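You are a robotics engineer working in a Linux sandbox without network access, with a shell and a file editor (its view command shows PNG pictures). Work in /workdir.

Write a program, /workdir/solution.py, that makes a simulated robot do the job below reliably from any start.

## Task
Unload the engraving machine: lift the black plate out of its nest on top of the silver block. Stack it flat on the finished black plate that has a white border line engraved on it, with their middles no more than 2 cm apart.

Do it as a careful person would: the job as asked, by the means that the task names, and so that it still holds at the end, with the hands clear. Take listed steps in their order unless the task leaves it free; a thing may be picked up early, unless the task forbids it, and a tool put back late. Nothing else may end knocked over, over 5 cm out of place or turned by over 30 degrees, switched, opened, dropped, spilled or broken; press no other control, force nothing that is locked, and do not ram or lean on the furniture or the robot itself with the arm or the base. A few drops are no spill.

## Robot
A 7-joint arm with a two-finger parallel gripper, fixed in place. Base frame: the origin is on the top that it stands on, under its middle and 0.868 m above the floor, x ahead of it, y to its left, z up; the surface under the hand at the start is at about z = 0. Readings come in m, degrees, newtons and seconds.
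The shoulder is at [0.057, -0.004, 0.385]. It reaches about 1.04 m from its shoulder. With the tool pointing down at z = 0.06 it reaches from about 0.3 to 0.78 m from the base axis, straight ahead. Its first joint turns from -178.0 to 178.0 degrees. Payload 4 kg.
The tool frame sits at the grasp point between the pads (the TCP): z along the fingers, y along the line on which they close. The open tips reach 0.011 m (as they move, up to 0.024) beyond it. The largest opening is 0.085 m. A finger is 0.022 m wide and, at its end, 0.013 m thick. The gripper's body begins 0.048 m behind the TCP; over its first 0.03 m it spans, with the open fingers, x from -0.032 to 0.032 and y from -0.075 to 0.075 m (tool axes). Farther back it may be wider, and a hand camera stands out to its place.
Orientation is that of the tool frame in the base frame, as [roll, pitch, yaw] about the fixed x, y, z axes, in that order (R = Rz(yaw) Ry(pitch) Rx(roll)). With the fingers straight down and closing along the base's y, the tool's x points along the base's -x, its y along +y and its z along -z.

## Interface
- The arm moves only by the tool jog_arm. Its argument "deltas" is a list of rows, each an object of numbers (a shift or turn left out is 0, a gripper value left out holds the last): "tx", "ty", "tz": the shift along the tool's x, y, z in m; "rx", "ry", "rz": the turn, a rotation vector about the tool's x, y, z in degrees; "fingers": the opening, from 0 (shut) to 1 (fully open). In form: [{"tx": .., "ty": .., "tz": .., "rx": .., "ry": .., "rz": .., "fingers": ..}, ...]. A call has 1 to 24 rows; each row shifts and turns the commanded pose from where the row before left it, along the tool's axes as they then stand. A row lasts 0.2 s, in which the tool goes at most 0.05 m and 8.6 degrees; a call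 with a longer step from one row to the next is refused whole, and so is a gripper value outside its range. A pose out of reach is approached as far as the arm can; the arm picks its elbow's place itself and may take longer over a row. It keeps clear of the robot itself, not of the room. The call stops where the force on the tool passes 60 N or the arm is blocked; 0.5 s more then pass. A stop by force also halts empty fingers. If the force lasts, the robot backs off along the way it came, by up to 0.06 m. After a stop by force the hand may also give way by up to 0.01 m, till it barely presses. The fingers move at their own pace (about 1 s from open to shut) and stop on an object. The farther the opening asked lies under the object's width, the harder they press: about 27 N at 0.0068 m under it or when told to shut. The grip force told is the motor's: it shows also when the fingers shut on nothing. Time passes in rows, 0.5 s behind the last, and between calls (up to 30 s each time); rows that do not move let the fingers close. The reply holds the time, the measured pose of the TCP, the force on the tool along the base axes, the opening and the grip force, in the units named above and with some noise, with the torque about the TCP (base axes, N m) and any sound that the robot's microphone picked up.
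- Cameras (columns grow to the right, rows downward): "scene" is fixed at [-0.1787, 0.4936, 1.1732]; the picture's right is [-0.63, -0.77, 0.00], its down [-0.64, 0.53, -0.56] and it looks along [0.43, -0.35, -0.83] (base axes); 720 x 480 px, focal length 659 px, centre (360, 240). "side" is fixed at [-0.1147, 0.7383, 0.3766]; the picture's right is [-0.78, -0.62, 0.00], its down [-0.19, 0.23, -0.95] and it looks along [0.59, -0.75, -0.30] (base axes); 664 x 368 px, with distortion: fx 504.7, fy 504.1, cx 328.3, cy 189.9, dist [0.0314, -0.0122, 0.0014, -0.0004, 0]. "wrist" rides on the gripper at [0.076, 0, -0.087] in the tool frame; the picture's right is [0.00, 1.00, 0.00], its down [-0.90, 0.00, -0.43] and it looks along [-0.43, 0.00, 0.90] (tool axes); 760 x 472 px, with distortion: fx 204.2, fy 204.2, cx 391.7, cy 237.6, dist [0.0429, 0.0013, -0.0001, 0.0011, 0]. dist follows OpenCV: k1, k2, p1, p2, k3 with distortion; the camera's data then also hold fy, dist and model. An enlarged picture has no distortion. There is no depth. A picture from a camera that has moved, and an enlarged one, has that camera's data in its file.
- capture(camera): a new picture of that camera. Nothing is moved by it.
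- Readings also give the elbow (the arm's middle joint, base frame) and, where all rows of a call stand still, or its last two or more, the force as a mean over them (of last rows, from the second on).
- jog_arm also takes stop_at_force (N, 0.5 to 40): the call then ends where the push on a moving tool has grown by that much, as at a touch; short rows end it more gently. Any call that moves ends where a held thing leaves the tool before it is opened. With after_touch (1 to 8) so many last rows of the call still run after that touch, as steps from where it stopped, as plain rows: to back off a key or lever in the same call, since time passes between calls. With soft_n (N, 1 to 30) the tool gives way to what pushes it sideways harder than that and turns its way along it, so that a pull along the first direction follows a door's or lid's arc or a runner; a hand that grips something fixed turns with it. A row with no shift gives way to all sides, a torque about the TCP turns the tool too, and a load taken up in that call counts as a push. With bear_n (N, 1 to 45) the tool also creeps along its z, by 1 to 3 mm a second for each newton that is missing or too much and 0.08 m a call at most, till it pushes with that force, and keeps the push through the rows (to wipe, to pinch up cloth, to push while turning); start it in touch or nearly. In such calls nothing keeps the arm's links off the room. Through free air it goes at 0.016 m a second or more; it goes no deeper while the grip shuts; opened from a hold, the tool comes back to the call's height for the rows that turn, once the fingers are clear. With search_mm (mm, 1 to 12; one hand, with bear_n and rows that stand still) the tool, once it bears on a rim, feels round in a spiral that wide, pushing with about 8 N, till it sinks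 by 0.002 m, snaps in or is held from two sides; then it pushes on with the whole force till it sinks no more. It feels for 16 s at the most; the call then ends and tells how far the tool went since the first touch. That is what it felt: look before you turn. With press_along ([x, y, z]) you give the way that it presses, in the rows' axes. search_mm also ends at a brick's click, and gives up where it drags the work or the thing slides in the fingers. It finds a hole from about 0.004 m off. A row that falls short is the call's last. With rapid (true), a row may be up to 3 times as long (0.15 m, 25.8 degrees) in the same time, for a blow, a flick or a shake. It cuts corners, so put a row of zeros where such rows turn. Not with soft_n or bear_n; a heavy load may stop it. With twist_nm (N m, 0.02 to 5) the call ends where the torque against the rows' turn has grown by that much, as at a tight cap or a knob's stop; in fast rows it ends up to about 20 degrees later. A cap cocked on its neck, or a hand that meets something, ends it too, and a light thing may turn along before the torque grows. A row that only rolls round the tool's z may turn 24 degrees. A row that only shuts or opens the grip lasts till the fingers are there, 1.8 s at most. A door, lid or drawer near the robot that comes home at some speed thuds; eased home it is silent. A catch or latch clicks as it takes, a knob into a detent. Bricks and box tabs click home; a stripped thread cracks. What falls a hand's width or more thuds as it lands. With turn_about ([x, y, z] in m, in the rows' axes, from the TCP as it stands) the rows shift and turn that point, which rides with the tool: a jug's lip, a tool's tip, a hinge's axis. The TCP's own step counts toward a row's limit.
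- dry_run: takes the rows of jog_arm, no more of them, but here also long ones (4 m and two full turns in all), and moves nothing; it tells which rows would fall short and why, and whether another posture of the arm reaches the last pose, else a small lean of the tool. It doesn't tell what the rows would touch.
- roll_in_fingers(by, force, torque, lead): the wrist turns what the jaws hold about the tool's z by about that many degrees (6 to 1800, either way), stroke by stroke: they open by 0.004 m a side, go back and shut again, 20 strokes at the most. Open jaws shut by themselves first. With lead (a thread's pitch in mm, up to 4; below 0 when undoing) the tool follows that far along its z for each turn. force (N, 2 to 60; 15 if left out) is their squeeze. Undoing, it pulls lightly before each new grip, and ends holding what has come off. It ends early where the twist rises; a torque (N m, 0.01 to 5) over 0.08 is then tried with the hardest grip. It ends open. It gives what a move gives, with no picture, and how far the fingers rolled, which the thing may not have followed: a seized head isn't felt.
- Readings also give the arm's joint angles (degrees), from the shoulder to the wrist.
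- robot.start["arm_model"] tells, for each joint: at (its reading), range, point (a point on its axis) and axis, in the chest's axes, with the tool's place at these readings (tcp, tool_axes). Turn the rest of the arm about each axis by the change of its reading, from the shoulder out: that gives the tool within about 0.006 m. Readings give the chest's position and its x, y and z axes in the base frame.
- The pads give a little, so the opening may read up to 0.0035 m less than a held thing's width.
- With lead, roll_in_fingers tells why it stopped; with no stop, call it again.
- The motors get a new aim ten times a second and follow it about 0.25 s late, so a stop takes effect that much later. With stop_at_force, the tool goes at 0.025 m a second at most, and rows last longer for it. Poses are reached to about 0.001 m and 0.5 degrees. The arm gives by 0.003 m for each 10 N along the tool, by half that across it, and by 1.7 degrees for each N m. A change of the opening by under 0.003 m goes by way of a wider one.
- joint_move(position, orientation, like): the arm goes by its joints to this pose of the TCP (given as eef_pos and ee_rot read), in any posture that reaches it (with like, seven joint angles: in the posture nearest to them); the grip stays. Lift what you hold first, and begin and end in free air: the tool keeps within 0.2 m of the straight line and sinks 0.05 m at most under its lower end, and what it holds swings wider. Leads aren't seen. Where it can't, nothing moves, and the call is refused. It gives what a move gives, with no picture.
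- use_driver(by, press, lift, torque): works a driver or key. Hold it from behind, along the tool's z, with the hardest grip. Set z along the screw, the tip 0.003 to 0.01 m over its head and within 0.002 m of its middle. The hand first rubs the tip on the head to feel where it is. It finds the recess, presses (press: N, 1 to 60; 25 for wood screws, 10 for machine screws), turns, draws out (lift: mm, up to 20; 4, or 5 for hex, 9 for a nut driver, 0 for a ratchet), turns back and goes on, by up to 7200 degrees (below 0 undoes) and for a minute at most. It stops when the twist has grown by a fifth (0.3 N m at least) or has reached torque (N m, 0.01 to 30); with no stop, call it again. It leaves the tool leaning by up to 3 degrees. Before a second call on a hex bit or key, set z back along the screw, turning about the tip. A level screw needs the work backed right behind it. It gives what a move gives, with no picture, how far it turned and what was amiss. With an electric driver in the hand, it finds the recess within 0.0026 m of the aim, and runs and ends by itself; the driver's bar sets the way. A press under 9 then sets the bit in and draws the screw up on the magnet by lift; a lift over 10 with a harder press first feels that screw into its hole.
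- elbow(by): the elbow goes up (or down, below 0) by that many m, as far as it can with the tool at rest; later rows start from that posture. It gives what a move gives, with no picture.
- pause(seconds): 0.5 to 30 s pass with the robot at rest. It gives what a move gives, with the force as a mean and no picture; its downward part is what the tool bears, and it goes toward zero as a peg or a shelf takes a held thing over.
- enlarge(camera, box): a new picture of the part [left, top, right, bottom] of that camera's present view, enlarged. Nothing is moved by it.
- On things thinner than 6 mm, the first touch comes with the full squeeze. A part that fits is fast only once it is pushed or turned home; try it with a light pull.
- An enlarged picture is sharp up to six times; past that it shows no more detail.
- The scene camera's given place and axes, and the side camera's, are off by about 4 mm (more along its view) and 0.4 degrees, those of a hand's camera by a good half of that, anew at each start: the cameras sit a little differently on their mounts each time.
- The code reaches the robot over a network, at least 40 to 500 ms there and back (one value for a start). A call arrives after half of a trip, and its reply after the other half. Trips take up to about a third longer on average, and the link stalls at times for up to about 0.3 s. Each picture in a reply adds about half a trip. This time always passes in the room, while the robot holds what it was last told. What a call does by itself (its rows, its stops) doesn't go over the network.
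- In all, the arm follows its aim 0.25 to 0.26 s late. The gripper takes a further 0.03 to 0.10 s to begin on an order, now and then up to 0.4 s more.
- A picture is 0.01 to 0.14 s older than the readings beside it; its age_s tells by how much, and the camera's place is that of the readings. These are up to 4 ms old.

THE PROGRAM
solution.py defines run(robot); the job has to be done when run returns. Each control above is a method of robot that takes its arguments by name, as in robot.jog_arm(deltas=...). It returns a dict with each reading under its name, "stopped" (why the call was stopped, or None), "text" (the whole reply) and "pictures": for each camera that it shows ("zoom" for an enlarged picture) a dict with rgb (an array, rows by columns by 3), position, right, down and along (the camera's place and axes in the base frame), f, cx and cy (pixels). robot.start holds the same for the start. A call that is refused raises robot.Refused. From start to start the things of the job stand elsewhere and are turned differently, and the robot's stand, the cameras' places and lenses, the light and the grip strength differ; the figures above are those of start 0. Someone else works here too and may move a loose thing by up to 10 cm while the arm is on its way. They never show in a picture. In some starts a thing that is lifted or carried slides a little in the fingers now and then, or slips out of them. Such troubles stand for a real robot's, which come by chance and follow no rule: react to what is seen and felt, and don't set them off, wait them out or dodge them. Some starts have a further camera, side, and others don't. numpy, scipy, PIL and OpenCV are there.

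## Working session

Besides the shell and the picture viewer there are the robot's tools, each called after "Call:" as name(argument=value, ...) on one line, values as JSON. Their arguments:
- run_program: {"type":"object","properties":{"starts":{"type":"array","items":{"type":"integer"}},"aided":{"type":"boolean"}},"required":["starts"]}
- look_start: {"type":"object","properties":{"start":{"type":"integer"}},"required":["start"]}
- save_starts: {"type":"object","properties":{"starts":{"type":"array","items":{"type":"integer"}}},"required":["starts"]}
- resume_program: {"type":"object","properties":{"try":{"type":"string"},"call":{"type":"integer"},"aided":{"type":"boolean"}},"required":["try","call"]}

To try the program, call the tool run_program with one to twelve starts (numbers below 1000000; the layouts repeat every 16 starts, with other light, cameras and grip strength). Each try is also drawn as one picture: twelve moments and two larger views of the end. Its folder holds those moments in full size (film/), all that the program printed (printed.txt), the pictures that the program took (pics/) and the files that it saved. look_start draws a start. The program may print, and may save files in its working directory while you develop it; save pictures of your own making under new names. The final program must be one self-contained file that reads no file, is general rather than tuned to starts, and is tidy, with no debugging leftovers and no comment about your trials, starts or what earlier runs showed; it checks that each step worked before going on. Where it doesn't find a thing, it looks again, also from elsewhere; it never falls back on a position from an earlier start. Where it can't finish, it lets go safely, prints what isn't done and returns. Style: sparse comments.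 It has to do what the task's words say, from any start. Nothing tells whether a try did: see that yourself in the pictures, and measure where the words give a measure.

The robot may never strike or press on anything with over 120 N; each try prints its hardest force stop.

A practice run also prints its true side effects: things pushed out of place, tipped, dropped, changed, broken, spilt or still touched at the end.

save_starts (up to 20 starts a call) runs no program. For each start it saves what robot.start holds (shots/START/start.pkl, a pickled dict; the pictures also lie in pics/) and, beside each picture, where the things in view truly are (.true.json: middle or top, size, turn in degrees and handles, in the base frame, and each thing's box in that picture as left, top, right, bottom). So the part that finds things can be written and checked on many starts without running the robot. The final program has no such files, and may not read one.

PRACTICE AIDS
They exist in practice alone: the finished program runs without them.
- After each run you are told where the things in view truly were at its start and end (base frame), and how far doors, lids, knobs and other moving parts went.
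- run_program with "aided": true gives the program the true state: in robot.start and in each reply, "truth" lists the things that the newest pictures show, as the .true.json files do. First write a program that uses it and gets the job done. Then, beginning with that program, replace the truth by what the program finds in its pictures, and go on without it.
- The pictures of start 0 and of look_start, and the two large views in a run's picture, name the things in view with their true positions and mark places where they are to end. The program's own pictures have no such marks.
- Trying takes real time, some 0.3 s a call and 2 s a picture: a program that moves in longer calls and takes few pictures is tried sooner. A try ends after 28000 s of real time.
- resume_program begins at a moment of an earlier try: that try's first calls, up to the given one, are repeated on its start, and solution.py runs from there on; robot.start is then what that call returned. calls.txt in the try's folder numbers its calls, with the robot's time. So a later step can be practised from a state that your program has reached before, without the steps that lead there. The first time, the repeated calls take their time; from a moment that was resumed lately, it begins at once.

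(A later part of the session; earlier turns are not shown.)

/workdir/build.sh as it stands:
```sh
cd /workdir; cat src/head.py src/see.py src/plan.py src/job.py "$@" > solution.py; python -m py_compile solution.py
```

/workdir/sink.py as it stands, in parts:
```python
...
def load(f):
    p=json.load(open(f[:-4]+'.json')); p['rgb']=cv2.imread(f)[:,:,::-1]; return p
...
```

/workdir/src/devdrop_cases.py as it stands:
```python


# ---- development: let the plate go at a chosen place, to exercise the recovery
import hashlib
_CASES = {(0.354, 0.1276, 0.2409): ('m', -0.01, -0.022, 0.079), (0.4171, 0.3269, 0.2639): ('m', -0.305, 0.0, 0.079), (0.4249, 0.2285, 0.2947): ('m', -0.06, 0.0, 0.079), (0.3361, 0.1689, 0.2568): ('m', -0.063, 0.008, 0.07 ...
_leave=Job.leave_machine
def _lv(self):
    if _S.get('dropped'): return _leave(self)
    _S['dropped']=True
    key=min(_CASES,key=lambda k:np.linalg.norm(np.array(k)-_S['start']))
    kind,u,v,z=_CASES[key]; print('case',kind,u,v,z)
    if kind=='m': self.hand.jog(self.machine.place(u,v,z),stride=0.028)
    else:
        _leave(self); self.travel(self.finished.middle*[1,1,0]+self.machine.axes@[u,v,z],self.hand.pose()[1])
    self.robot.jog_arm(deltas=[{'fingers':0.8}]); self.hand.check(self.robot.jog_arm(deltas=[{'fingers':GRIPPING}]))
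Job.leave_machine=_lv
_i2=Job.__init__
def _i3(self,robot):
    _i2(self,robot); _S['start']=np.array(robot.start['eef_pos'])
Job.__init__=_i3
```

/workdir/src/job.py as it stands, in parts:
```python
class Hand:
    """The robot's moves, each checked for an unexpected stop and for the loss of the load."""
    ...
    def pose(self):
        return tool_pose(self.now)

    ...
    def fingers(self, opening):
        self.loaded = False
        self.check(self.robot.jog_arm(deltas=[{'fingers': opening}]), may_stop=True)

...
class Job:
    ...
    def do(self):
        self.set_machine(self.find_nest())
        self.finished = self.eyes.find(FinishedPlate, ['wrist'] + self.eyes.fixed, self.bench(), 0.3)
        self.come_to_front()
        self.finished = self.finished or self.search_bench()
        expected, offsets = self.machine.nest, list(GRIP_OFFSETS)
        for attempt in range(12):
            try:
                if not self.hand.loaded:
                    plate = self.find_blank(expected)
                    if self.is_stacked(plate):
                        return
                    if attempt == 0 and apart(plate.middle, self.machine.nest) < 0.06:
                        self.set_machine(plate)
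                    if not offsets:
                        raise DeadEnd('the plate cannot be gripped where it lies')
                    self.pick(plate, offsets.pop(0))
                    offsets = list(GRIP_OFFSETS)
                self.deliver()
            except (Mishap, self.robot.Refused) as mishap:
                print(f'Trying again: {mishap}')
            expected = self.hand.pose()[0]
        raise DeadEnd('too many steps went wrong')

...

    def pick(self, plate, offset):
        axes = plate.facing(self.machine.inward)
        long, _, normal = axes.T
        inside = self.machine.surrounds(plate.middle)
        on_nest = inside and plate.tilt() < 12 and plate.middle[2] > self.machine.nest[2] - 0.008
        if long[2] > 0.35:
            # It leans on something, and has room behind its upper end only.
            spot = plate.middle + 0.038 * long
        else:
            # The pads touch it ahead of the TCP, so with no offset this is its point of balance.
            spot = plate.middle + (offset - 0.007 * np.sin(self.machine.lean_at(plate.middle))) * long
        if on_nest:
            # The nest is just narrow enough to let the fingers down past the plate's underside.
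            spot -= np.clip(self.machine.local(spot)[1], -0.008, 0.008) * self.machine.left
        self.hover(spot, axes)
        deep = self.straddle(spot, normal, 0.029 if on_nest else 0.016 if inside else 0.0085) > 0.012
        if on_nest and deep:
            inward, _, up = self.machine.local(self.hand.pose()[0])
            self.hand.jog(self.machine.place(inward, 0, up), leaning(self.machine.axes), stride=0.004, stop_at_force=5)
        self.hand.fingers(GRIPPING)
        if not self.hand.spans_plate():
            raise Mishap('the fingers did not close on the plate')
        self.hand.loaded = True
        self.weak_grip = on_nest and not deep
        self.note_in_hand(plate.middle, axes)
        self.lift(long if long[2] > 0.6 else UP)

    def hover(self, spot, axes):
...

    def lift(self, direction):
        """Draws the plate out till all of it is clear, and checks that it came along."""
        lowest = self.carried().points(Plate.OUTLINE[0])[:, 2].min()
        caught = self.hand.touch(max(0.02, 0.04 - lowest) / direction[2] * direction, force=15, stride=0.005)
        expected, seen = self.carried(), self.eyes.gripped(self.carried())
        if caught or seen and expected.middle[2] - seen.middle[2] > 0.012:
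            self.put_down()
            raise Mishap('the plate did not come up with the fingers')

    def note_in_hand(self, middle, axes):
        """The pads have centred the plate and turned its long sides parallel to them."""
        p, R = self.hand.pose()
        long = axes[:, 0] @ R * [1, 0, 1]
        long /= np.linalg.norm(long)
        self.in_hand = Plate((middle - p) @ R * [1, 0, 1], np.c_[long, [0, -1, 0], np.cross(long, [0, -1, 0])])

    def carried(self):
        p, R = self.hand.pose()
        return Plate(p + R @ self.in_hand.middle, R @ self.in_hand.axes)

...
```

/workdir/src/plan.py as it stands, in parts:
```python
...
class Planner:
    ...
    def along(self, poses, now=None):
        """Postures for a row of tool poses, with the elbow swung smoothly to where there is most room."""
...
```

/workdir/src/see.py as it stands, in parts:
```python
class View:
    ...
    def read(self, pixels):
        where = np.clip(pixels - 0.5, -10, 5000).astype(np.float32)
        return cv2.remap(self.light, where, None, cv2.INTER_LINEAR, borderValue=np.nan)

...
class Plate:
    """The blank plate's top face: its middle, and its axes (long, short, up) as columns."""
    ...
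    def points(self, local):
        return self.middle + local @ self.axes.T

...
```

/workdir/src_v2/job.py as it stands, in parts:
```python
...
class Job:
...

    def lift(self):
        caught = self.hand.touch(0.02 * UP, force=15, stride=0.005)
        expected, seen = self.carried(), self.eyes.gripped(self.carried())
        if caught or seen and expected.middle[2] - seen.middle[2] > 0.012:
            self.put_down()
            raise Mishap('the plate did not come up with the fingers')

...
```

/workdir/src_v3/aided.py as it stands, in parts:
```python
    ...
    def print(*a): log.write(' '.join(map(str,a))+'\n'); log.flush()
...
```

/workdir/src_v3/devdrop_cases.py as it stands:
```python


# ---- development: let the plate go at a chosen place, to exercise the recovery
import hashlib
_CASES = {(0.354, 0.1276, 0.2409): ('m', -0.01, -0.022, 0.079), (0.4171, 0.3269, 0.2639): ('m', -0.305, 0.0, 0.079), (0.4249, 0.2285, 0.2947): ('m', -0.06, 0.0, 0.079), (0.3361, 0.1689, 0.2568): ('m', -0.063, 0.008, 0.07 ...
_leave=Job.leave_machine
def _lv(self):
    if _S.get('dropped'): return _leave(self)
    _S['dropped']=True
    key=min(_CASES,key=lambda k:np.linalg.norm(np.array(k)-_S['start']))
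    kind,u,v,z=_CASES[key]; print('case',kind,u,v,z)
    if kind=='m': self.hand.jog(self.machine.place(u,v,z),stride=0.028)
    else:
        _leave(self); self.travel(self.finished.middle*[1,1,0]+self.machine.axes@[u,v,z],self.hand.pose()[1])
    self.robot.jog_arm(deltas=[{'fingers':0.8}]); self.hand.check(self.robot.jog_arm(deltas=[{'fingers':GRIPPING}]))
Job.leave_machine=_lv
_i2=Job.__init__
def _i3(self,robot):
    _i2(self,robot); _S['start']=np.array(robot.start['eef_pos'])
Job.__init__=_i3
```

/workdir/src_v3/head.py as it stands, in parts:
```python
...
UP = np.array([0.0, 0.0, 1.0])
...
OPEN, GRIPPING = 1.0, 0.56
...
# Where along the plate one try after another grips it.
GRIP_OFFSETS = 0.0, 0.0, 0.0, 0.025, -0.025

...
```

View /workdir/nest.png

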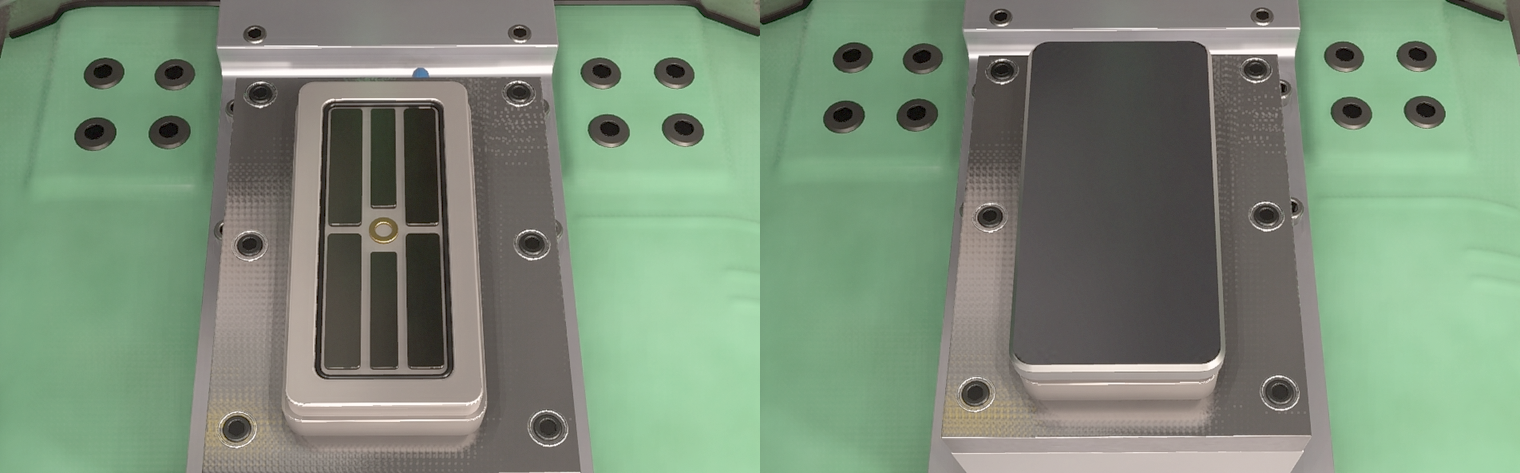

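```bash
cd /workdir; cat > src/exp_lift.py <<'EOF'


_M=np.array([[1,-1,0],[1,1,0],[0,0,2**.5]])/2**.5
np.set_printoptions(precision=4, suppress=True, linewidth=200)
_O=np.array([0.790,-0.017,0])
def show(tag,r):
    t=[t for t in r.get('truth',[]) if t['name']=='black plate']
    print(tag,((_M@(r['eef_pos']-_O))*1000).round(1),np.array(r['ee_rot']),'F',(_M@r['contact_force']).round(1),'M',(_M@r['moment']).round(2),'w',r['gripper_width'],r['grasp_force'],(r['stopped'] or '')[:20],*[(((_M@(k['centre']-_O))*1000).round(1),k['tilt']) for k in t])
def run(robot):
    h=Hand(robot); show('start',h.now)
    h.fingers(GRIPPING); show('shut',h.now)
    show('pause',robot.pause(seconds=0.6))
    for k in range(7):
        rows=h.rows(h.pose()[0]+0.003*UP,None,0.003)+[{}]*2
        h.now=robot.jog_arm(deltas=rows); show('up',h.now)
EOF
sh build.sh src/exp_lift.py; python -c "
import json,glob
for t in json.load(open(glob.glob('/workdir/shots/0/pics/*wrist.true.json')[0])) if 0 else json.load(open(glob.glob('/workdir/shots/0/pics/*scene.true.json')[0])): 
    if 'plate' in str(t): print(t)
"
```

```text
(no output)
```

Call:
resume_program(try="024_start203", call=26, aided=true)

```text
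start 203: the program ran to its end; ended at 59 s after 9 calls; force stops 0; side effects: plate is still touched; picture: runs/025_start203/film.png
truly, at the start (base frame, m): black plate middle [0.79, -0.017, 0.053], turned -135.0 degrees; engraved plate middle [0.306, 0.278, 0.008], turned -135.0 degrees; outfeed tray middle [0.306, 0.278, 0.007], turned -135.0 degrees; pendant handwheel middle [0.602, 0.578, 0.197], turned to -0.0 degrees (shut 0.0, open 360.0)
truly, at the end (base frame, m): black plate middle [0.791, -0.016, 0.062], turned -135.0 degrees; engraved plate middle [0.306, 0.278, 0.008], turned -135.0 degrees; machine table middle [0.822, -0.052, -0.067], slid to 0.0 (shut 0.0, open 0.228); spindle nose middle [1.037, -0.016, 0.074], turned to 0.0 degrees (shut 0.0, open 360.0); spindle head middle [1.048, -0.047, 0.369], slid to -0.0 (shut 0.0, open 0.06)
truly, parts that move: pendant handwheel turns from 0 (shut) to 360 (open) degrees: -0 at the start, -0 to -0 on the way, -0 at the end; axis knob turns from 0 (shut) to -135 (open) degrees: -0 at the start, -0 to -0 on the way, -0 at the end; step knob turns from 0 (shut) to -90 (open) degrees: -0 at the start, -0 to -0 on the way, -0 at the end; machine table slides from 0 (shut) to 228 (open) mm: 0 at the start, 0 to 0 on the way, 0 at the end; spindle nose turns from 0 (shut) to 360 (open) degrees: 0 at the start, 0 to 0 on the way, 0 at the end; spindle head slides from 0 (shut) to 60 (open) mm: -0 at the start, -0 to -0 on the way, -0 at the end
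start [-2.5  1.9 57.2] [180.  -45.1 -45.2] F [ 0.8 -0.9 -0.7] M [0.   0.01 0.02] w 0.0853 0.0  (array([ 0.,  0., 53.]), 0)
shut [-2.5  0.1 57.3] [179.9 -45.2 -45.1] F [ 0.3 -2.7 -0.3] M [-0.01 -0.01 -0.1 ] w 0.0602 31.5  (array([ 0.,  0., 53.]), 0)
pause [-2.5  0.2 57.3] [179.9 -45.2 -45.2] F [-1.  -2.7  0. ] M [-0.   -0.06 -0.12] w 0.0602 31.5  (array([ 0.,  0., 53.]), 0)
up [-2.7  0.1 57.7] [179.8 -45.  -45. ] F [-0.  -2.7 -1.9] M [-0.02  0.05 -0.13] w 0.0602 31.7  (array([ 0.,  0., 53.]), 0)
up [-2.1  0.4 61.6] [179.8 -45.  -44.8] F [ 0.4 -3.3 -1.7] M [-0.04 -0.04  0.01] w 0.0602 31.9  (array([ 0.7,  0.7, 57. ]), 0)
up [-2.7  2.4 66.3] [179.9 -45.1 -44.8] F [ 1.  -1.7 -1.1] M [-0.01 -0.01 -0.03] w 0.0602 32.0  (array([ 0. ,  2.8, 62. ]), 0)
up [-1.8  2.5 70.1] [-180.   -45.1  -44.8] F [-0.  -0.4  1.6] M [ 0.12 -0.01 -0.03] w 0.0602 31.6  (array([ 0.7,  2.1, 54. ]), 3)
up [-2.   2.4 71.6] [179.9 -45.1 -44.8] F [ 0.2  0.1 -0.9] M [ 0.    0.01 -0.02] w 0.0602 31.8  (array([ 0.7,  2.1, 55. ]), 3)
up [-1.8  2.6 74.8] [179.9 -45.1 -44.8] F [-0.4 -0.5 -1.3] M [ 0.01 -0.01  0.02] w 0.0602 31.6  (array([ 0.7,  2.1, 59. ]), 3)
up [-2.3  1.4 78.5] [179.9 -45.1 -44.8] F [ 0.1 -0.1 -0.3] M [ 0.01 -0.01  0.  ] w 0.0602 31.7  (array([ 0. ,  1.4, 62. ]), 3)
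```

```bash
cd /workdir; for f in $(grep -l "touch<lift.*stopped" runs/0[12]*/log.txt); do echo $f; grep -B7 -A1 "touch<lift.*stopped" $f | grep -v "swing\|view\|fit" | sed 's/j \[[^]]*\]//; s/<pick<do//' | tr -s ' ' | cut -c1-125; done | head -60
```

```text
runs/020_start11/log.txt
41.7 jog<straddle<pick [-4.2 -2.8 76.6] gap71@0 F [ 0. 0. -0.4] w 0.0853 0.1 
47.4 touch<straddle<pick [-4.6 -2.6 52.4] gap76@4 F [-0.7 0.1 -0.1] w 0.0853 0.1 
48.4 jog<straddle<pick [-4.6 -2.5 59.7] gap76@4 F [ 0. -0.1 0.2] w 0.0853 0.1 
49.3 jog [-4.3 -1.6 59.5] gap75@4 F [ 0.3 -0.4 -0.5] w 0.0853 0.1 
50.8 fingers [-4.7 -0.2 60.1] gap75@4 F [ 0.4 3. -0.3] w 0.0597 34.7 
52.2 touch<lift<pick [-4.9 -0.7 62.5] gap75@4 F [-1.8 2.1 1.4] w 0.0597 34.4 stopped in row 3: the force on the tool changed 
 TRUE black plate [ 0. 0. 55.] -135.0 0
runs/021_start15/log.txt
44.3 jog<straddle<pick [-3.5 -0.3 72.9] gap74@0 F [0.2 0.5 0.9] w 0.0851 0.0 
49.5 touch<straddle<pick [-4.1 0.1 47.4] gap76@4 F [-0.3 0.3 0.3] w 0.0851 0.4 stopped in row 22: the force on the tool chang
50.7 jog<straddle<pick [-4. -0.1 57.6] gap76@4 F [-0.1 0.1 -0.6] w 0.0851 0.2 
51.8 jog [-4.4 0. 58.5] gap75@4 F [-0.7 0.4 0.4] w 0.0851 0.1 
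53.4 fingers [-4.2 -0.3 58.2] gap75@4 F [ 0. 0.4 -0.5] w 0.06 42.6 
54.8 touch<lift<pick [-4.2 -0.3 58.9] gap75@4 F [0.1 1.1 0.2] w 0.06 42.4 stopped in row 3: the force on the tool changed by 
runs/024_start203/log.txt
89.6 _c2<jog<straddle [-2.3 0.9 73.9] gap77@4 F [-0.1 -0.7 -0.4] w 0.0853 0.0 
94.8 _c2<touch<straddle [-2.2 0.6 50. ] gap77@4 F [ 0.4 -0.9 1.3] w 0.0853 0.1 stopped in row 23: the force on the tool chang
95.8 _c2<jog<straddle [-3. 1.1 59.9] gap78@4 F [-0.8 -0.4 -0.1] w 0.0853 0.1 
97.4 _c2<jog<pick [-2.7 0.7 59.6] gap76@4 F [-0.8 -0. -0.8] w 0.0853 0.0 
98.8 _c2<fingers<pick [-3.3 0.6 60.2] gap76@4 F [-2.8 -0.8 2.7] w 0.06 31.3 
 TRUE black plate [ 0.7 0.7 54. ] -136.0 3
TEXT time: 100.2 | eef_pos: [0.7879, -0.0145, 0.061] | ee_rot: [179.8, -45.0, -45.0] | contact_force: [0.2, -0.5, -1.2] | mom
100.2 _c2<touch<lift [-3.3 0.3 61. ] gap76@4 F [ 0.5 -0.2 -1.2] w 0.06 31.8 stopped in row 4: the force on the tool changed b
 TRUE black plate [ 0.7 0.7 55. ] -135.0 3
```

Call:
resume_program(try="024_start203", call=64, aided=true)

```text
start 203: the program ran to its end; ended at 105 s after 9 calls; force stops 0; side effects: plate is still touched; picture: runs/026_start203/film.png
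truly, at the start (base frame, m): black plate middle [0.79, -0.017, 0.053], turned -135.0 degrees; engraved plate middle [0.306, 0.278, 0.008], turned -135.0 degrees; outfeed tray middle [0.306, 0.278, 0.007], turned -135.0 degrees; pendant handwheel middle [0.602, 0.578, 0.197], turned to -0.0 degrees (shut 0.0, open 360.0)
truly, at the end (base frame, m): black plate middle [0.79, -0.015, 0.076], turned -135.0 degrees; engraved plate middle [0.306, 0.278, 0.008], turned -135.0 degrees; machine table middle [0.822, -0.052, -0.067], slid to 0.0 (shut 0.0, open 0.228); spindle nose middle [1.037, -0.016, 0.074], turned to 0.0 degrees (shut 0.0, open 360.0); spindle head middle [1.048, -0.047, 0.369], slid to -0.0 (shut 0.0, open 0.06)
truly, parts that move: pendant handwheel turns from 0 (shut) to 360 (open) degrees: -0 at the start, -0 to -0 on the way, -0 at the end; machine table slides from 0 (shut) to 228 (open) mm: 0 at the start, 0 to 0 on the way, 0 at the end; spindle nose turns from 0 (shut) to 360 (open) degrees: 0 at the start, 0 to 0 on the way, 0 at the end; spindle head slides from 0 (shut) to 60 (open) mm: -0 at the start, -0 to -0 on the way, -0 at the end
start [-3.5  0.4 60.7] [179.7 -45.1 -44.8] F [ 0.8 -0.9 -1. ] M [0.   0.   0.02] w 0.0853 0.0  (array([-0.7,  0.7, 55. ]), 3)
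shut [-3.3  0.5 61.1] [179.8 -45.1 -44.8] F [-1.1  0.5  0.2] M [ 0.05 -0.06 -0.03] w 0.0601 32.3  (array([-0.7,  0.7, 55. ]), 3)
pause [-3.3  0.4 61.2] [179.8 -45.2 -44.9] F [-0.9  0.4  0.8] M [0.01 0.04 0.03] w 0.0601 31.5  (array([-0.7,  0.7, 55. ]), 3)
up [-3.   1.  64.7] [179.7 -45.1 -44.7] F [ 0.7  0.1 -0.3] M [-0.01 -0.01  0.03] w 0.0601 31.5  (array([ 0. ,  1.4, 58. ]), 3)
up [-3.   1.  66.2] [179.7 -45.1 -44.8] F [-1.1  0.9 -1.5] M [ 0.01 -0.01  0.02] w 0.0601 32.0  (array([ 0. ,  1.4, 60. ]), 3)
up [-3.   2.4 69. ] [179.7 -45.1 -44.8] F [ 0.7 -0.1 -1.2] M [ 0.01 -0.01 -0.02] w 0.0601 32.0  (array([ 0. ,  2.8, 63. ]), 3)
up [-4.4  2.  73.3] [179.7 -45.1 -44.8] F [ 0.8  0.3 -1.2] M [ 0.07 -0.01 -0.01] w 0.0601 31.5  (array([-2.1,  2.1, 67. ]), 3)
up [-4.   1.6 75.9] [179.7 -45.1 -44.8] F [ 0.1  0.4 -1. ] M [0.01 0.03 0.01] w 0.0601 31.5  (array([-1.4,  1.4, 70. ]), 3)
up [-4.8  2.4 79.2] [179.7 -45.1 -44.8] F [ 0.3 -0.6 -1. ] M [ 0.    0.   -0.01] w 0.0601 32.0  (array([-2.1,  2.1, 73. ]), 3)
up [-3.7  1.3 81.6] [179.7 -45.1 -44.8] F [ 0.3  0.3 -1. ] M [ 0.    0.   -0.01] w 0.0601 31.8  (array([-1.4,  1.4, 76. ]), 3)
```

```bash
cd /workdir; grep " 5[1-4]\.[0-9] s" runs/021_start15/calls.txt; grep " \(49\|50\|52\)\.[0-9] s" runs/020_start11/calls.txt
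```

```text
26 51.8 s jog_arm
27 53.4 s jog_arm
28 54.8 s jog_arm
26 49.3 s jog_arm
27 50.8 s jog_arm
28 52.2 s jog_arm
29 52.4 s capture
30 52.8 s enlarge
```

Call:
resume_program(try="021_start15", call=26, aided=true)

```text
start 15: the program ran to its end; ended at 66 s after 9 calls; force stops 0; side effects: plate is still touched; picture: runs/027_start15/film.png
truly, at the start (base frame, m): black plate middle [0.79, -0.017, 0.053], turned -135.0 degrees; engraved plate middle [0.301, 0.272, 0.008], turned -135.0 degrees; outfeed tray middle [0.301, 0.272, 0.007], turned -135.0 degrees; handwheel pendant middle [0.595, 0.582, 0.154], turned -139.0 degrees; axis knob middle [0.584, 0.61, 0.162], turned to -0.0 degrees (shut 0.0, open -135.0); step knob middle [0.561, 0.629, 0.133], turned to -0.0 degrees (shut 0.0, open -90.0)
truly, at the end (base frame, m): black plate middle [0.789, -0.019, 0.074], turned -135.0 degrees; engraved plate middle [0.301, 0.272, 0.008], turned -135.0 degrees; machine table middle [0.822, -0.052, -0.067], slid to 0.0 (shut 0.0, open 0.228); spindle nose middle [1.037, -0.016, 0.074], turned to 0.0 degrees (shut 0.0, open 360.0); spindle head middle [1.048, -0.047, 0.369], slid to -0.0 (shut 0.0, open 0.06)
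truly, parts that move: axis knob turns from 0 (shut) to -135 (open) degrees: -0 at the start, -0 to -0 on the way, -0 at the end; step knob turns from 0 (shut) to -90 (open) degrees: -0 at the start, -0 to -0 on the way, -0 at the end; machine table slides from 0 (shut) to 228 (open) mm: 0 at the start, 0 to 0 on the way, 0 at the end; spindle head slides from 0 (shut) to 60 (open) mm: -0 at the start, -0 to -0 on the way, -0 at the end; spindle nose turns from 0 (shut) to 360 (open) degrees: 0 at the start, 0 to 0 on the way, 0 at the end
start [-4.  -0.6 58.1] [-179.8  -44.9  -45.3] F [0.6 0.5 0.6] M [0.01 0.   0.  ] w 0.0851 0.0  (array([ 0.,  0., 53.]), 0)
shut [-4.2 -0.1 58.5] [-179.8  -44.9  -45.3] F [-0.4  0.6  0. ] M [-0.01 -0.05  0.08] w 0.0601 42.8  (array([ 0.,  0., 53.]), 0)
pause [-4.2 -0.1 58.4] [-179.8  -45.1  -45.3] F [1.1 1.3 1.2] M [ 0.09  0.08 -0.05] w 0.0601 43.0  (array([ 0.,  0., 53.]), 0)
up [-4.2 -0.1 58.9] [-179.8  -44.9  -45.3] F [ 1.7  4.1 -3.6] M [-0.01 -0.07 -0.1 ] w 0.0601 42.4  (array([ 0.,  0., 53.]), 0)
up [-4.3 -0.6 62.8] [-179.8  -44.9  -45.2] F [ 1.6  2.5 -2. ] M [0.01 0.02 0.02] w 0.0601 42.7  (array([ 0.,  0., 57.]), 0)
up [-4.2 -0.8 67.6] [-179.8  -44.9  -45.3] F [ 0.4  0.4 -1.4] M [ 0.01 -0.01 -0.01] w 0.0601 43.1  (array([-0. , -1.4, 62. ]), 0)
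up [-5.1 -0.3 70.2] [-179.8  -44.9  -45.3] F [ 0.3 -0.3 -1.2] M [0.01 0.01 0.03] w 0.0601 43.3  (array([-0.7, -0.7, 64. ]), 0)
up [-5.  -0.4 72.9] [-179.8  -44.9  -45.3] F [ 0.4  0.  -0.8] M [-0.01 -0.04 -0.04] w 0.0601 42.6  (array([-0.7, -0.7, 67. ]), 0)
up [-4.5 -0.8 76.9] [-179.8  -44.9  -45.3] F [-0.1  0.1 -1.1] M [-0.01  0.02 -0.01] w 0.0601 42.5  (array([-0. , -1.4, 71. ]), 0)
up [-3.8 -1.6 79.5] [-179.8  -44.9  -45.3] F [-0.3  0.6 -1.1] M [ 0.01  0.01 -0.03] w 0.0601 42.2  (array([ 0.7, -2.1, 74. ]), 0)
```

```bash
cd /workdir; python - <<'EOF'
def sub(path, a, b):
    s=open(path).read(); assert s.count(a)==1,(path,a); open(path,'w').write(s.replace(a,b))
sub('src/job.py',
"""                    self.pick(plate, offsets.pop(0))
                    offsets = list(GRIP_OFFSETS)
""",
"""                    self.grip(plate, offsets.pop(0))
                    offsets = list(GRIP_OFFSETS)
                    self.lift()
""")
sub('src/job.py', "    def pick(self, plate, offset):", "    def grip(self, plate, offset):")
sub('src/job.py',
"""        self.note_in_hand(plate.middle, axes)
        self.lift(long if long[2] > 0.6 else UP)
""",
"""        self.note_in_hand(plate.middle, axes)
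""")
sub('src/job.py',
'''    def lift(self, direction):
        """Draws the plate out till all of it is clear, and checks that it came along."""
        lowest = self.carried().points(Plate.OUTLINE[0])[:, 2].min()
''',
'''    def lift(self):
        """Draws the plate out till all of it is clear, and checks that it came along."""
        plate = self.carried()
        direction = plate.axes[:, 0] if plate.axes[2, 0] > 0.6 else UP
        lowest = plate.points(Plate.OUTLINE[0])[:, 2].min()
''')
sub('src/job.py', "seen.middle[2] > 0.012:", "seen.middle[2] > 0.007:")
sub('src/head.py', "GRIP_OFFSETS = 0.0, 0.0, 0.0, 0.025, -0.025", "GRIP_OFFSETS = 0.0, 0.0, 0.025, -0.025")
EOF
sed -n '/def do/,/def set_machine/p;/def lift/,/def note_in/p' src/job.py; cat src/devdrop.py; cat mkdrop.py; cat src/devdrop_cases.py | head -3
```

```text
    def do(self):
        self.set_machine(self.find_nest())
        self.finished = self.eyes.find(FinishedPlate, ['wrist'] + self.eyes.fixed, self.bench(), 0.3)
        self.come_to_front()
        self.finished = self.finished or self.search_bench()
        expected, offsets = self.machine.nest, list(GRIP_OFFSETS)
        for attempt in range(12):
            try:
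                if not self.hand.loaded:
                    plate = self.find_blank(expected)
                    if self.is_stacked(plate):
                        return
                    if attempt == 0 and apart(plate.middle, self.machine.nest) < 0.06:
                        self.set_machine(plate)
                    if not offsets:
                        raise DeadEnd('the plate cannot be gripped where it lies')
                    self.grip(plate, offsets.pop(0))
                    offsets = list(GRIP_OFFSETS)
                    self.lift()
                self.deliver()
            except (Mishap, self.robot.Refused) as mishap:
                print(f'Trying again: {mishap}')
            expected = self.hand.pose()[0]
        raise DeadEnd('too many steps went wrong')

    def set_machine(self, plate):
    def lift(self):
        """Draws the plate out till all of it is clear, and checks that it came along."""
        plate = self.carried()
        direction = plate.axes[:, 0] if plate.axes[2, 0] > 0.6 else UP
        lowest = plate.points(Plate.OUTLINE[0])[:, 2].min()
        caught = self.hand.touch(max(0.02, 0.04 - lowest) / direction[2] * direction, force=15, stride=0.005)
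        expected, seen = self.carried(), self.eyes.gripped(self.carried())
        if caught or seen and expected.middle[2] - seen.middle[2] > 0.007:
            self.put_down()
            raise Mishap('the plate did not come up with the fingers')

    def note_in_hand(self, middle, axes):


# ---- development: let the plate go at a chosen place, to exercise the recovery
import hashlib
_CASES = CASES_HERE
_leave=Job.leave_machine
def _lv(self):
    if _S.get('dropped'): return _leave(self)
    _S['dropped']=True
    key=min(_CASES,key=lambda k:np.linalg.norm(np.array(k)-_S['start']))
    kind,u,v,z=_CASES[key]; print('case',kind,u,v,z)
    if kind=='m': self.hand.jog(self.machine.place(u,v,z),stride=0.028)
    else:
        _leave(self); self.travel(self.finished.middle*[1,1,0]+self.machine.axes@[u,v,z],self.hand.pose()[1])
    self.robot.jog_arm(deltas=[{'fingers':0.8}]); self.hand.check(self.robot.jog_arm(deltas=[{'fingers':GRIPPING}]))
Job.leave_machine=_lv
_i2=Job.__init__
def _i3(self,robot):
    _i2(self,robot); _S['start']=np.array(robot.start['eef_pos'])
Job.__init__=_i3
import sys,pickle
# usage: start:kind:u:v:z ...
cases={}
for a in sys.argv[1:]:
    s,k,u,v,z=a.split(':'); st=pickle.load(open(f'shots/{s}/start.pkl','rb'))
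    cases[tuple(st['eef_pos'])]=(k,float(u)/1000,float(v)/1000,float(z)/1000)
open('src/devdrop_cases.py','w').write(open('src/devdrop.py').read().replace('CASES_HERE',repr(cases)))
print(len(cases))


# ---- development: let the plate go at a chosen place, to exercise the recovery
```

```bash
cd /workdir; grep -h "^case" runs/02[01]_*/printed.txt | tr '\n' ';'; python mkdrop.py 2:m:-62:0:78 5:m:-390:0:78 9:t:-40:10:50 12:m:-20:8:78; sh build.sh src/devlog.py src/devdrop_cases.py
```

```text
case m -0.02 0.022 0.079;case m 0.0 0.015 0.079;case m -0.062 0.0 0.079;case m -0.066 0.0 0.079;case m -0.058 0.0 0.079;case m -0.01 -0.022 0.079;case m -0.305 0.0 0.079;case t 0.0 0.035 0.06;case t -0.03 0.0 0.06;case t -0.1 0.1 0.065;case m -0.03 -0.018 0.079;case m -0.01 -0.022 0.079;case m -0.305 0.0 0.079;case m -0.06 0.0 0.079;case m -0.063 0.008 0.079;4
```

Call:
run_program(starts=[2,5,9,12], aided=true)

```text
start 2: the program ran to its end; ended at 134 s after 123 calls; force stops 0; side effects: none; picture: runs/028_start2/film.png
truly, at the start (base frame, m): black plate middle [0.826, 0.018, 0.053], turned -135.0 degrees; engraved plate middle [0.338, 0.31, 0.008], turned -135.0 degrees; program dial middle [0.4, -0.471, 0.205], turned to 0.0 degrees (shut 0.0, open -120.0); start button middle [0.412, -0.468, 0.1], slid to -0.0 (shut 0.0, open 0.004); feed dial middle [0.333, -0.538, 0.205], turned to -60.0 degrees (shut 0.0, open -120.0); hold button middle [0.373, -0.507, 0.1], slid to -0.0 (shut 0.0, open 0.004); buffer tray middle [0.331, -0.291, 0.007], turned -135.0 degrees; reset button middle [0.334, -0.546, 0.1], slid to -0.0 (shut 0.0, open 0.004); vacuum switch middle [0.266, -0.605, 0.205], turned to 0.0 degrees (shut 0.0, open -60.0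); engraving bit middle [0.202, -0.448, 0.032], turned -135.0 degrees; home button middle [0.295, -0.585, 0.1], slid to -0.0 (shut 0.0, open 0.004); infeed tray middle [0.246, -0.107, 0.007], turned -135.0 degrees; engraving bit middle [0.18, -0.471, 0.032], turned -135.0 degrees; reject tray middle [0.246, -0.525, 0.01], turned -135.0 degrees; engraving bit middle [0.157, -0.494, 0.032], turned -135.0 degrees; bit block middle [0.168, -0.482, 0.012], turned -135.0 degrees
truly, at the end (base frame, m): black plate middle [0.338, 0.311, 0.015], turned -135.0 degrees; engraved plate middle [0.338, 0.31, 0.008], turned -135.0 degrees; outfeed tray middle [0.338, 0.31, 0.007], turned -135.0 degrees; handwheel pendant middle [0.631, 0.617, 0.154], turned -139.0 degrees
truly, parts that move: program dial turns from 0 (shut) to -120 (open) degrees: 0 at the start, 0 to 0 on the way, 0 at the end; start button slides from 0 (shut) to 4 (open) mm: -0 at the start, -0 to -0 on the way, -0 at the end; feed dial turns from 0 (shut) to -120 (open) degrees: -60 at the start, -60 to -60 on the way, -60 at the end; hold button slides from 0 (shut) to 4 (open) mm: -0 at the start, -0 to -0 on the way, -0 at the end; reset button slides from 0 (shut) to 4 (open) mm: -0 at the start, -0 to -0 on the way, -0 at the end; vacuum switch turns from 0 (shut) to -60 (open) degrees: 0 at the start, 0 to 0 on the way, 0 at the end; home button slides from 0 (shut) to 4 (open) mm: -0 at the start, -0 to -0 on the way, -0 at the end; main switch turns from 0 (shut) to -90 (open) degrees: -90 at the start, -90 to -90 on the way, -90 at the end
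case m -0.062 0.0 0.078
Trying again: the plate slipped in the fingers
Done: the plate lies on the finished plate.

start 5: the program ran to its end; ended at 100 s after 88 calls; force stops 0; side effects: none; picture: runs/028_start5/film.png
truly, at the start (base frame, m): black plate middle [0.79, -0.017, 0.053], turned -135.0 degrees; engraved plate middle [0.245, 0.25, 0.008], turned -135.0 degrees; outfeed tray middle [0.245, 0.25, 0.007], turned -135.0 degrees; infeed tray middle [0.153, -0.167, 0.007], turned -135.0 degrees
truly, at the end (base frame, m): black plate middle [0.244, 0.248, 0.015], turned -135.0 degrees; engraved plate middle [0.245, 0.25, 0.008], turned -135.0 degrees; outfeed tray middle [0.245, 0.25, 0.007], turned -135.0 degrees
truly, parts that move: pendant handwheel turns from 0 (shut) to 360 (open) degrees: -0 at the start, -0 to -0 on the way, -0 at the end; axis knob turns from 0 (shut) to -135 (open) degrees: -0 at the start, -0 to -0 on the way, -0 at the end; step knob turns from 0 (shut) to -90 (open) degrees: -0 at the start, -0 to -0 on the way, -0 at the end; machine table slides from 0 (shut) to 228 (open) mm: 0 at the start, 0 to 0 on the way, 0 at the end; spindle nose turns from 0 (shut) to 360 (open) degrees: 0 at the start, 0 to 0 on the way, 0 at the end; spindle head slides from 0 (shut) to 60 (open) mm: -0 at the start, -0 to -0 on the way, -0 at the end
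case m -0.39 0.0 0.078
Trying again: the plate slipped in the fingers
Done: the plate lies on the finished plate.

start 9: the program ran to its end; ended at 110 s after 95 calls; force stops 0; side effects: none; picture: runs/028_start9/film.png
truly, at the start (base frame, m): black plate middle [0.861, 0.054, 0.053], turned -135.0 degrees; engraved plate middle [0.358, 0.33, 0.008], turned -135.0 degrees; program dial middle [0.436, -0.436, 0.205], turned to 0.0 degrees (shut 0.0, open -120.0); start button middle [0.447, -0.433, 0.1], slid to -0.0 (shut 0.0, open 0.004); buffer tray middle [0.351, -0.271, 0.007], turned -135.0 degrees; feed dial middle [0.369, -0.503, 0.205], turned to -60.0 degrees (shut 0.0, open -120.0); hold button middle [0.408, -0.472, 0.1], slid to -0.0 (shut 0.0, open 0.004); infeed tray middle [0.267, -0.087, 0.007], turned -135.0 degrees; reset button middle [0.369, -0.511, 0.1], slid to -0.0 (shut 0.0, open 0.004); vacuum switch middle [0.302, -0.57, 0.205], turned to 0.0 degrees (shut 0.0, open -60.0); engraving bit middle [0.223, -0.428, 0.032], turned -135.0 degrees; home button middle [0.33, -0.55, 0.1], slid to -0.0 (shut 0.0, open 0.004); engraving bit middle [0.2, -0.45, 0.032], turned -135.0 degrees
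truly, at the end (base frame, m): black plate middle [0.36, 0.33, 0.015], turned -135.0 degrees; engraved plate middle [0.358, 0.33, 0.008], turned -135.0 degrees; outfeed tray middle [0.358, 0.33, 0.007], turned -135.0 degrees
truly, parts that move: program dial turns from 0 (shut) to -120 (open) degrees: 0 at the start, 0 to 0 on the way, 0 at the end; start button slides from 0 (shut) to 4 (open) mm: -0 at the start, -0 to -0 on the way, -0 at the end; feed dial turns from 0 (shut) to -120 (open) degrees: -60 at the start, -60 to -60 on the way, -60 at the end; hold button slides from 0 (shut) to 4 (open) mm: -0 at the start, -0 to -0 on the way, -0 at the end; reset button slides from 0 (shut) to 4 (open) mm: -0 at the start, -0 to -0 on the way, -0 at the end; vacuum switch turns from 0 (shut) to -60 (open) degrees: 0 at the start, 0 to 0 on the way, 0 at the end; home button slides from 0 (shut) to 4 (open) mm: -0 at the start, -0 to -0 on the way, -0 at the end; pendant handwheel turns from 0 (shut) to 360 (open) degrees: -0 at the start, -0 to -0 on the way, -0 at the end
case t -0.04 0.01 0.05
Trying again: the plate slipped in the fingers
Done: the plate lies on the finished plate.

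start 12: the program ran to its end; ended at 126 s after 88 calls; force stops 0; side effects: none; picture: runs/028_start12/film.png
truly, at the start (base frame, m): black plate middle [0.755, -0.053, 0.053], turned -135.0 degrees; engraved plate middle [0.255, 0.227, 0.008], turned -135.0 degrees; outfeed tray middle [0.255, 0.227, 0.007], turned -135.0 degrees; handwheel pendant middle [0.56, 0.546, 0.154], turned -139.0 degrees
truly, at the end (base frame, m): black plate middle [0.253, 0.225, 0.015], turned -135.0 degrees; engraved plate middle [0.255, 0.227, 0.008], turned -135.0 degrees; outfeed tray middle [0.255, 0.227, 0.007], turned -135.0 degrees
truly, parts that move: machine table slides from 0 (shut) to 228 (open) mm: 0 at the start, 0 to 0 on the way, 0 at the end; spindle nose turns from 0 (shut) to 360 (open) degrees: 0 at the start, 0 to 0 on the way, 0 at the end; spindle head slides from 0 (shut) to 60 (open) mm: -0 at the start, -0 to -0 on the way, -0 at the end
case m -0.02 0.008 0.078
Trying again: the plate slipped in the fingers
Done: the plate lies on the finished plate.
```

```bash
cd /workdir; sh build.sh; cp solution.py final_v4.py; awk 'length>120{print FNR": "length}' solution.py; grep -n "open(\|truth\|_log\|CASES" solution.py; grep -n "#" solution.py | cut -c1-150; tail -14 solution.py; md5sum solution.py
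```

```text
12:# A plate: half sizes of its black face and of the engraved line, its width and its thickness.
17:# Heights at which the faces are looked for; the true ones are then measured.
20:# The tool leans forward to pass under the door.
23:# The fingers' opening, and how far their tips then reach beyond the TCP.
27:# Where along the plate one try after another grips it.
117:                    # Glare can make the face brighter than its ground, so a fall counts half as much as a rise.
167:    # How far a guess's shifts and turns may be off, and how far from its outline an edge is sought.
308:            # From afar, the expected height tells the range better than the plate's size does.
388:        [[-0.32, -0.36, 0.446], [-0.28, 0.6, 2.0]],       # raised door
389:        [[-0.367, -0.22, 0.49], [-0.3, 0.035, 0.51]],     # its handle
390:        [[-0.33, -0.358, 0.0], [0.7, -0.322, 2.0]],       # post and side wall
391:        [[-0.28, -0.33, 0.22], [-0.235, -0.235, 0.365]],  # mirror
392:        [[0.09, -0.02, 0.15], [0.5, 0.32, 1.0]],          # spindle head
393:        [[-0.65, 0.22, 0.0], [-0.4, 0.45, 0.38]],         # pendant
394:        [[0.01, -1.2, 0.0], [0.3, -0.36, 2.0]]])          # control panel
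442:        # In the machine the elbow keeps one roll: the least that leaves room all the way from doorway to nest.
595:        self.finished = None  # the finished plate, as last seen
596:        self.in_hand = None   # the blank plate, in the tool's frame
659:                # The arm may hide the nest. Toward its own column is the one way known to be free.
716:            # It leans on something, and has room behind its upper end only.
719:            # The pads touch it ahead of the TCP, so with no offset this is its point of balance.
722:            # The nest is just narrow enough to let the fingers down past the plate's underside.
787:            # A shallow grip is too weak for crossing the machine's open well; the nest allows a deep one.
            self.put_down()


def run(robot):
    job = Job(robot)
    try:
        job.do()
        print('Done: the plate lies on the finished plate.')
    except (DeadEnd, Mishap, robot.Refused) as reason:
        print(f'Not done: the plate is not stacked on the finished plate, because {reason}.')
        try:
            job.let_go()
        except (Mishap, robot.Refused) as mishap:
            print(f'It could not be put down either: {mishap}.')
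a4775069affeeeb8f83eabc330f0b7b3  solution.py
```

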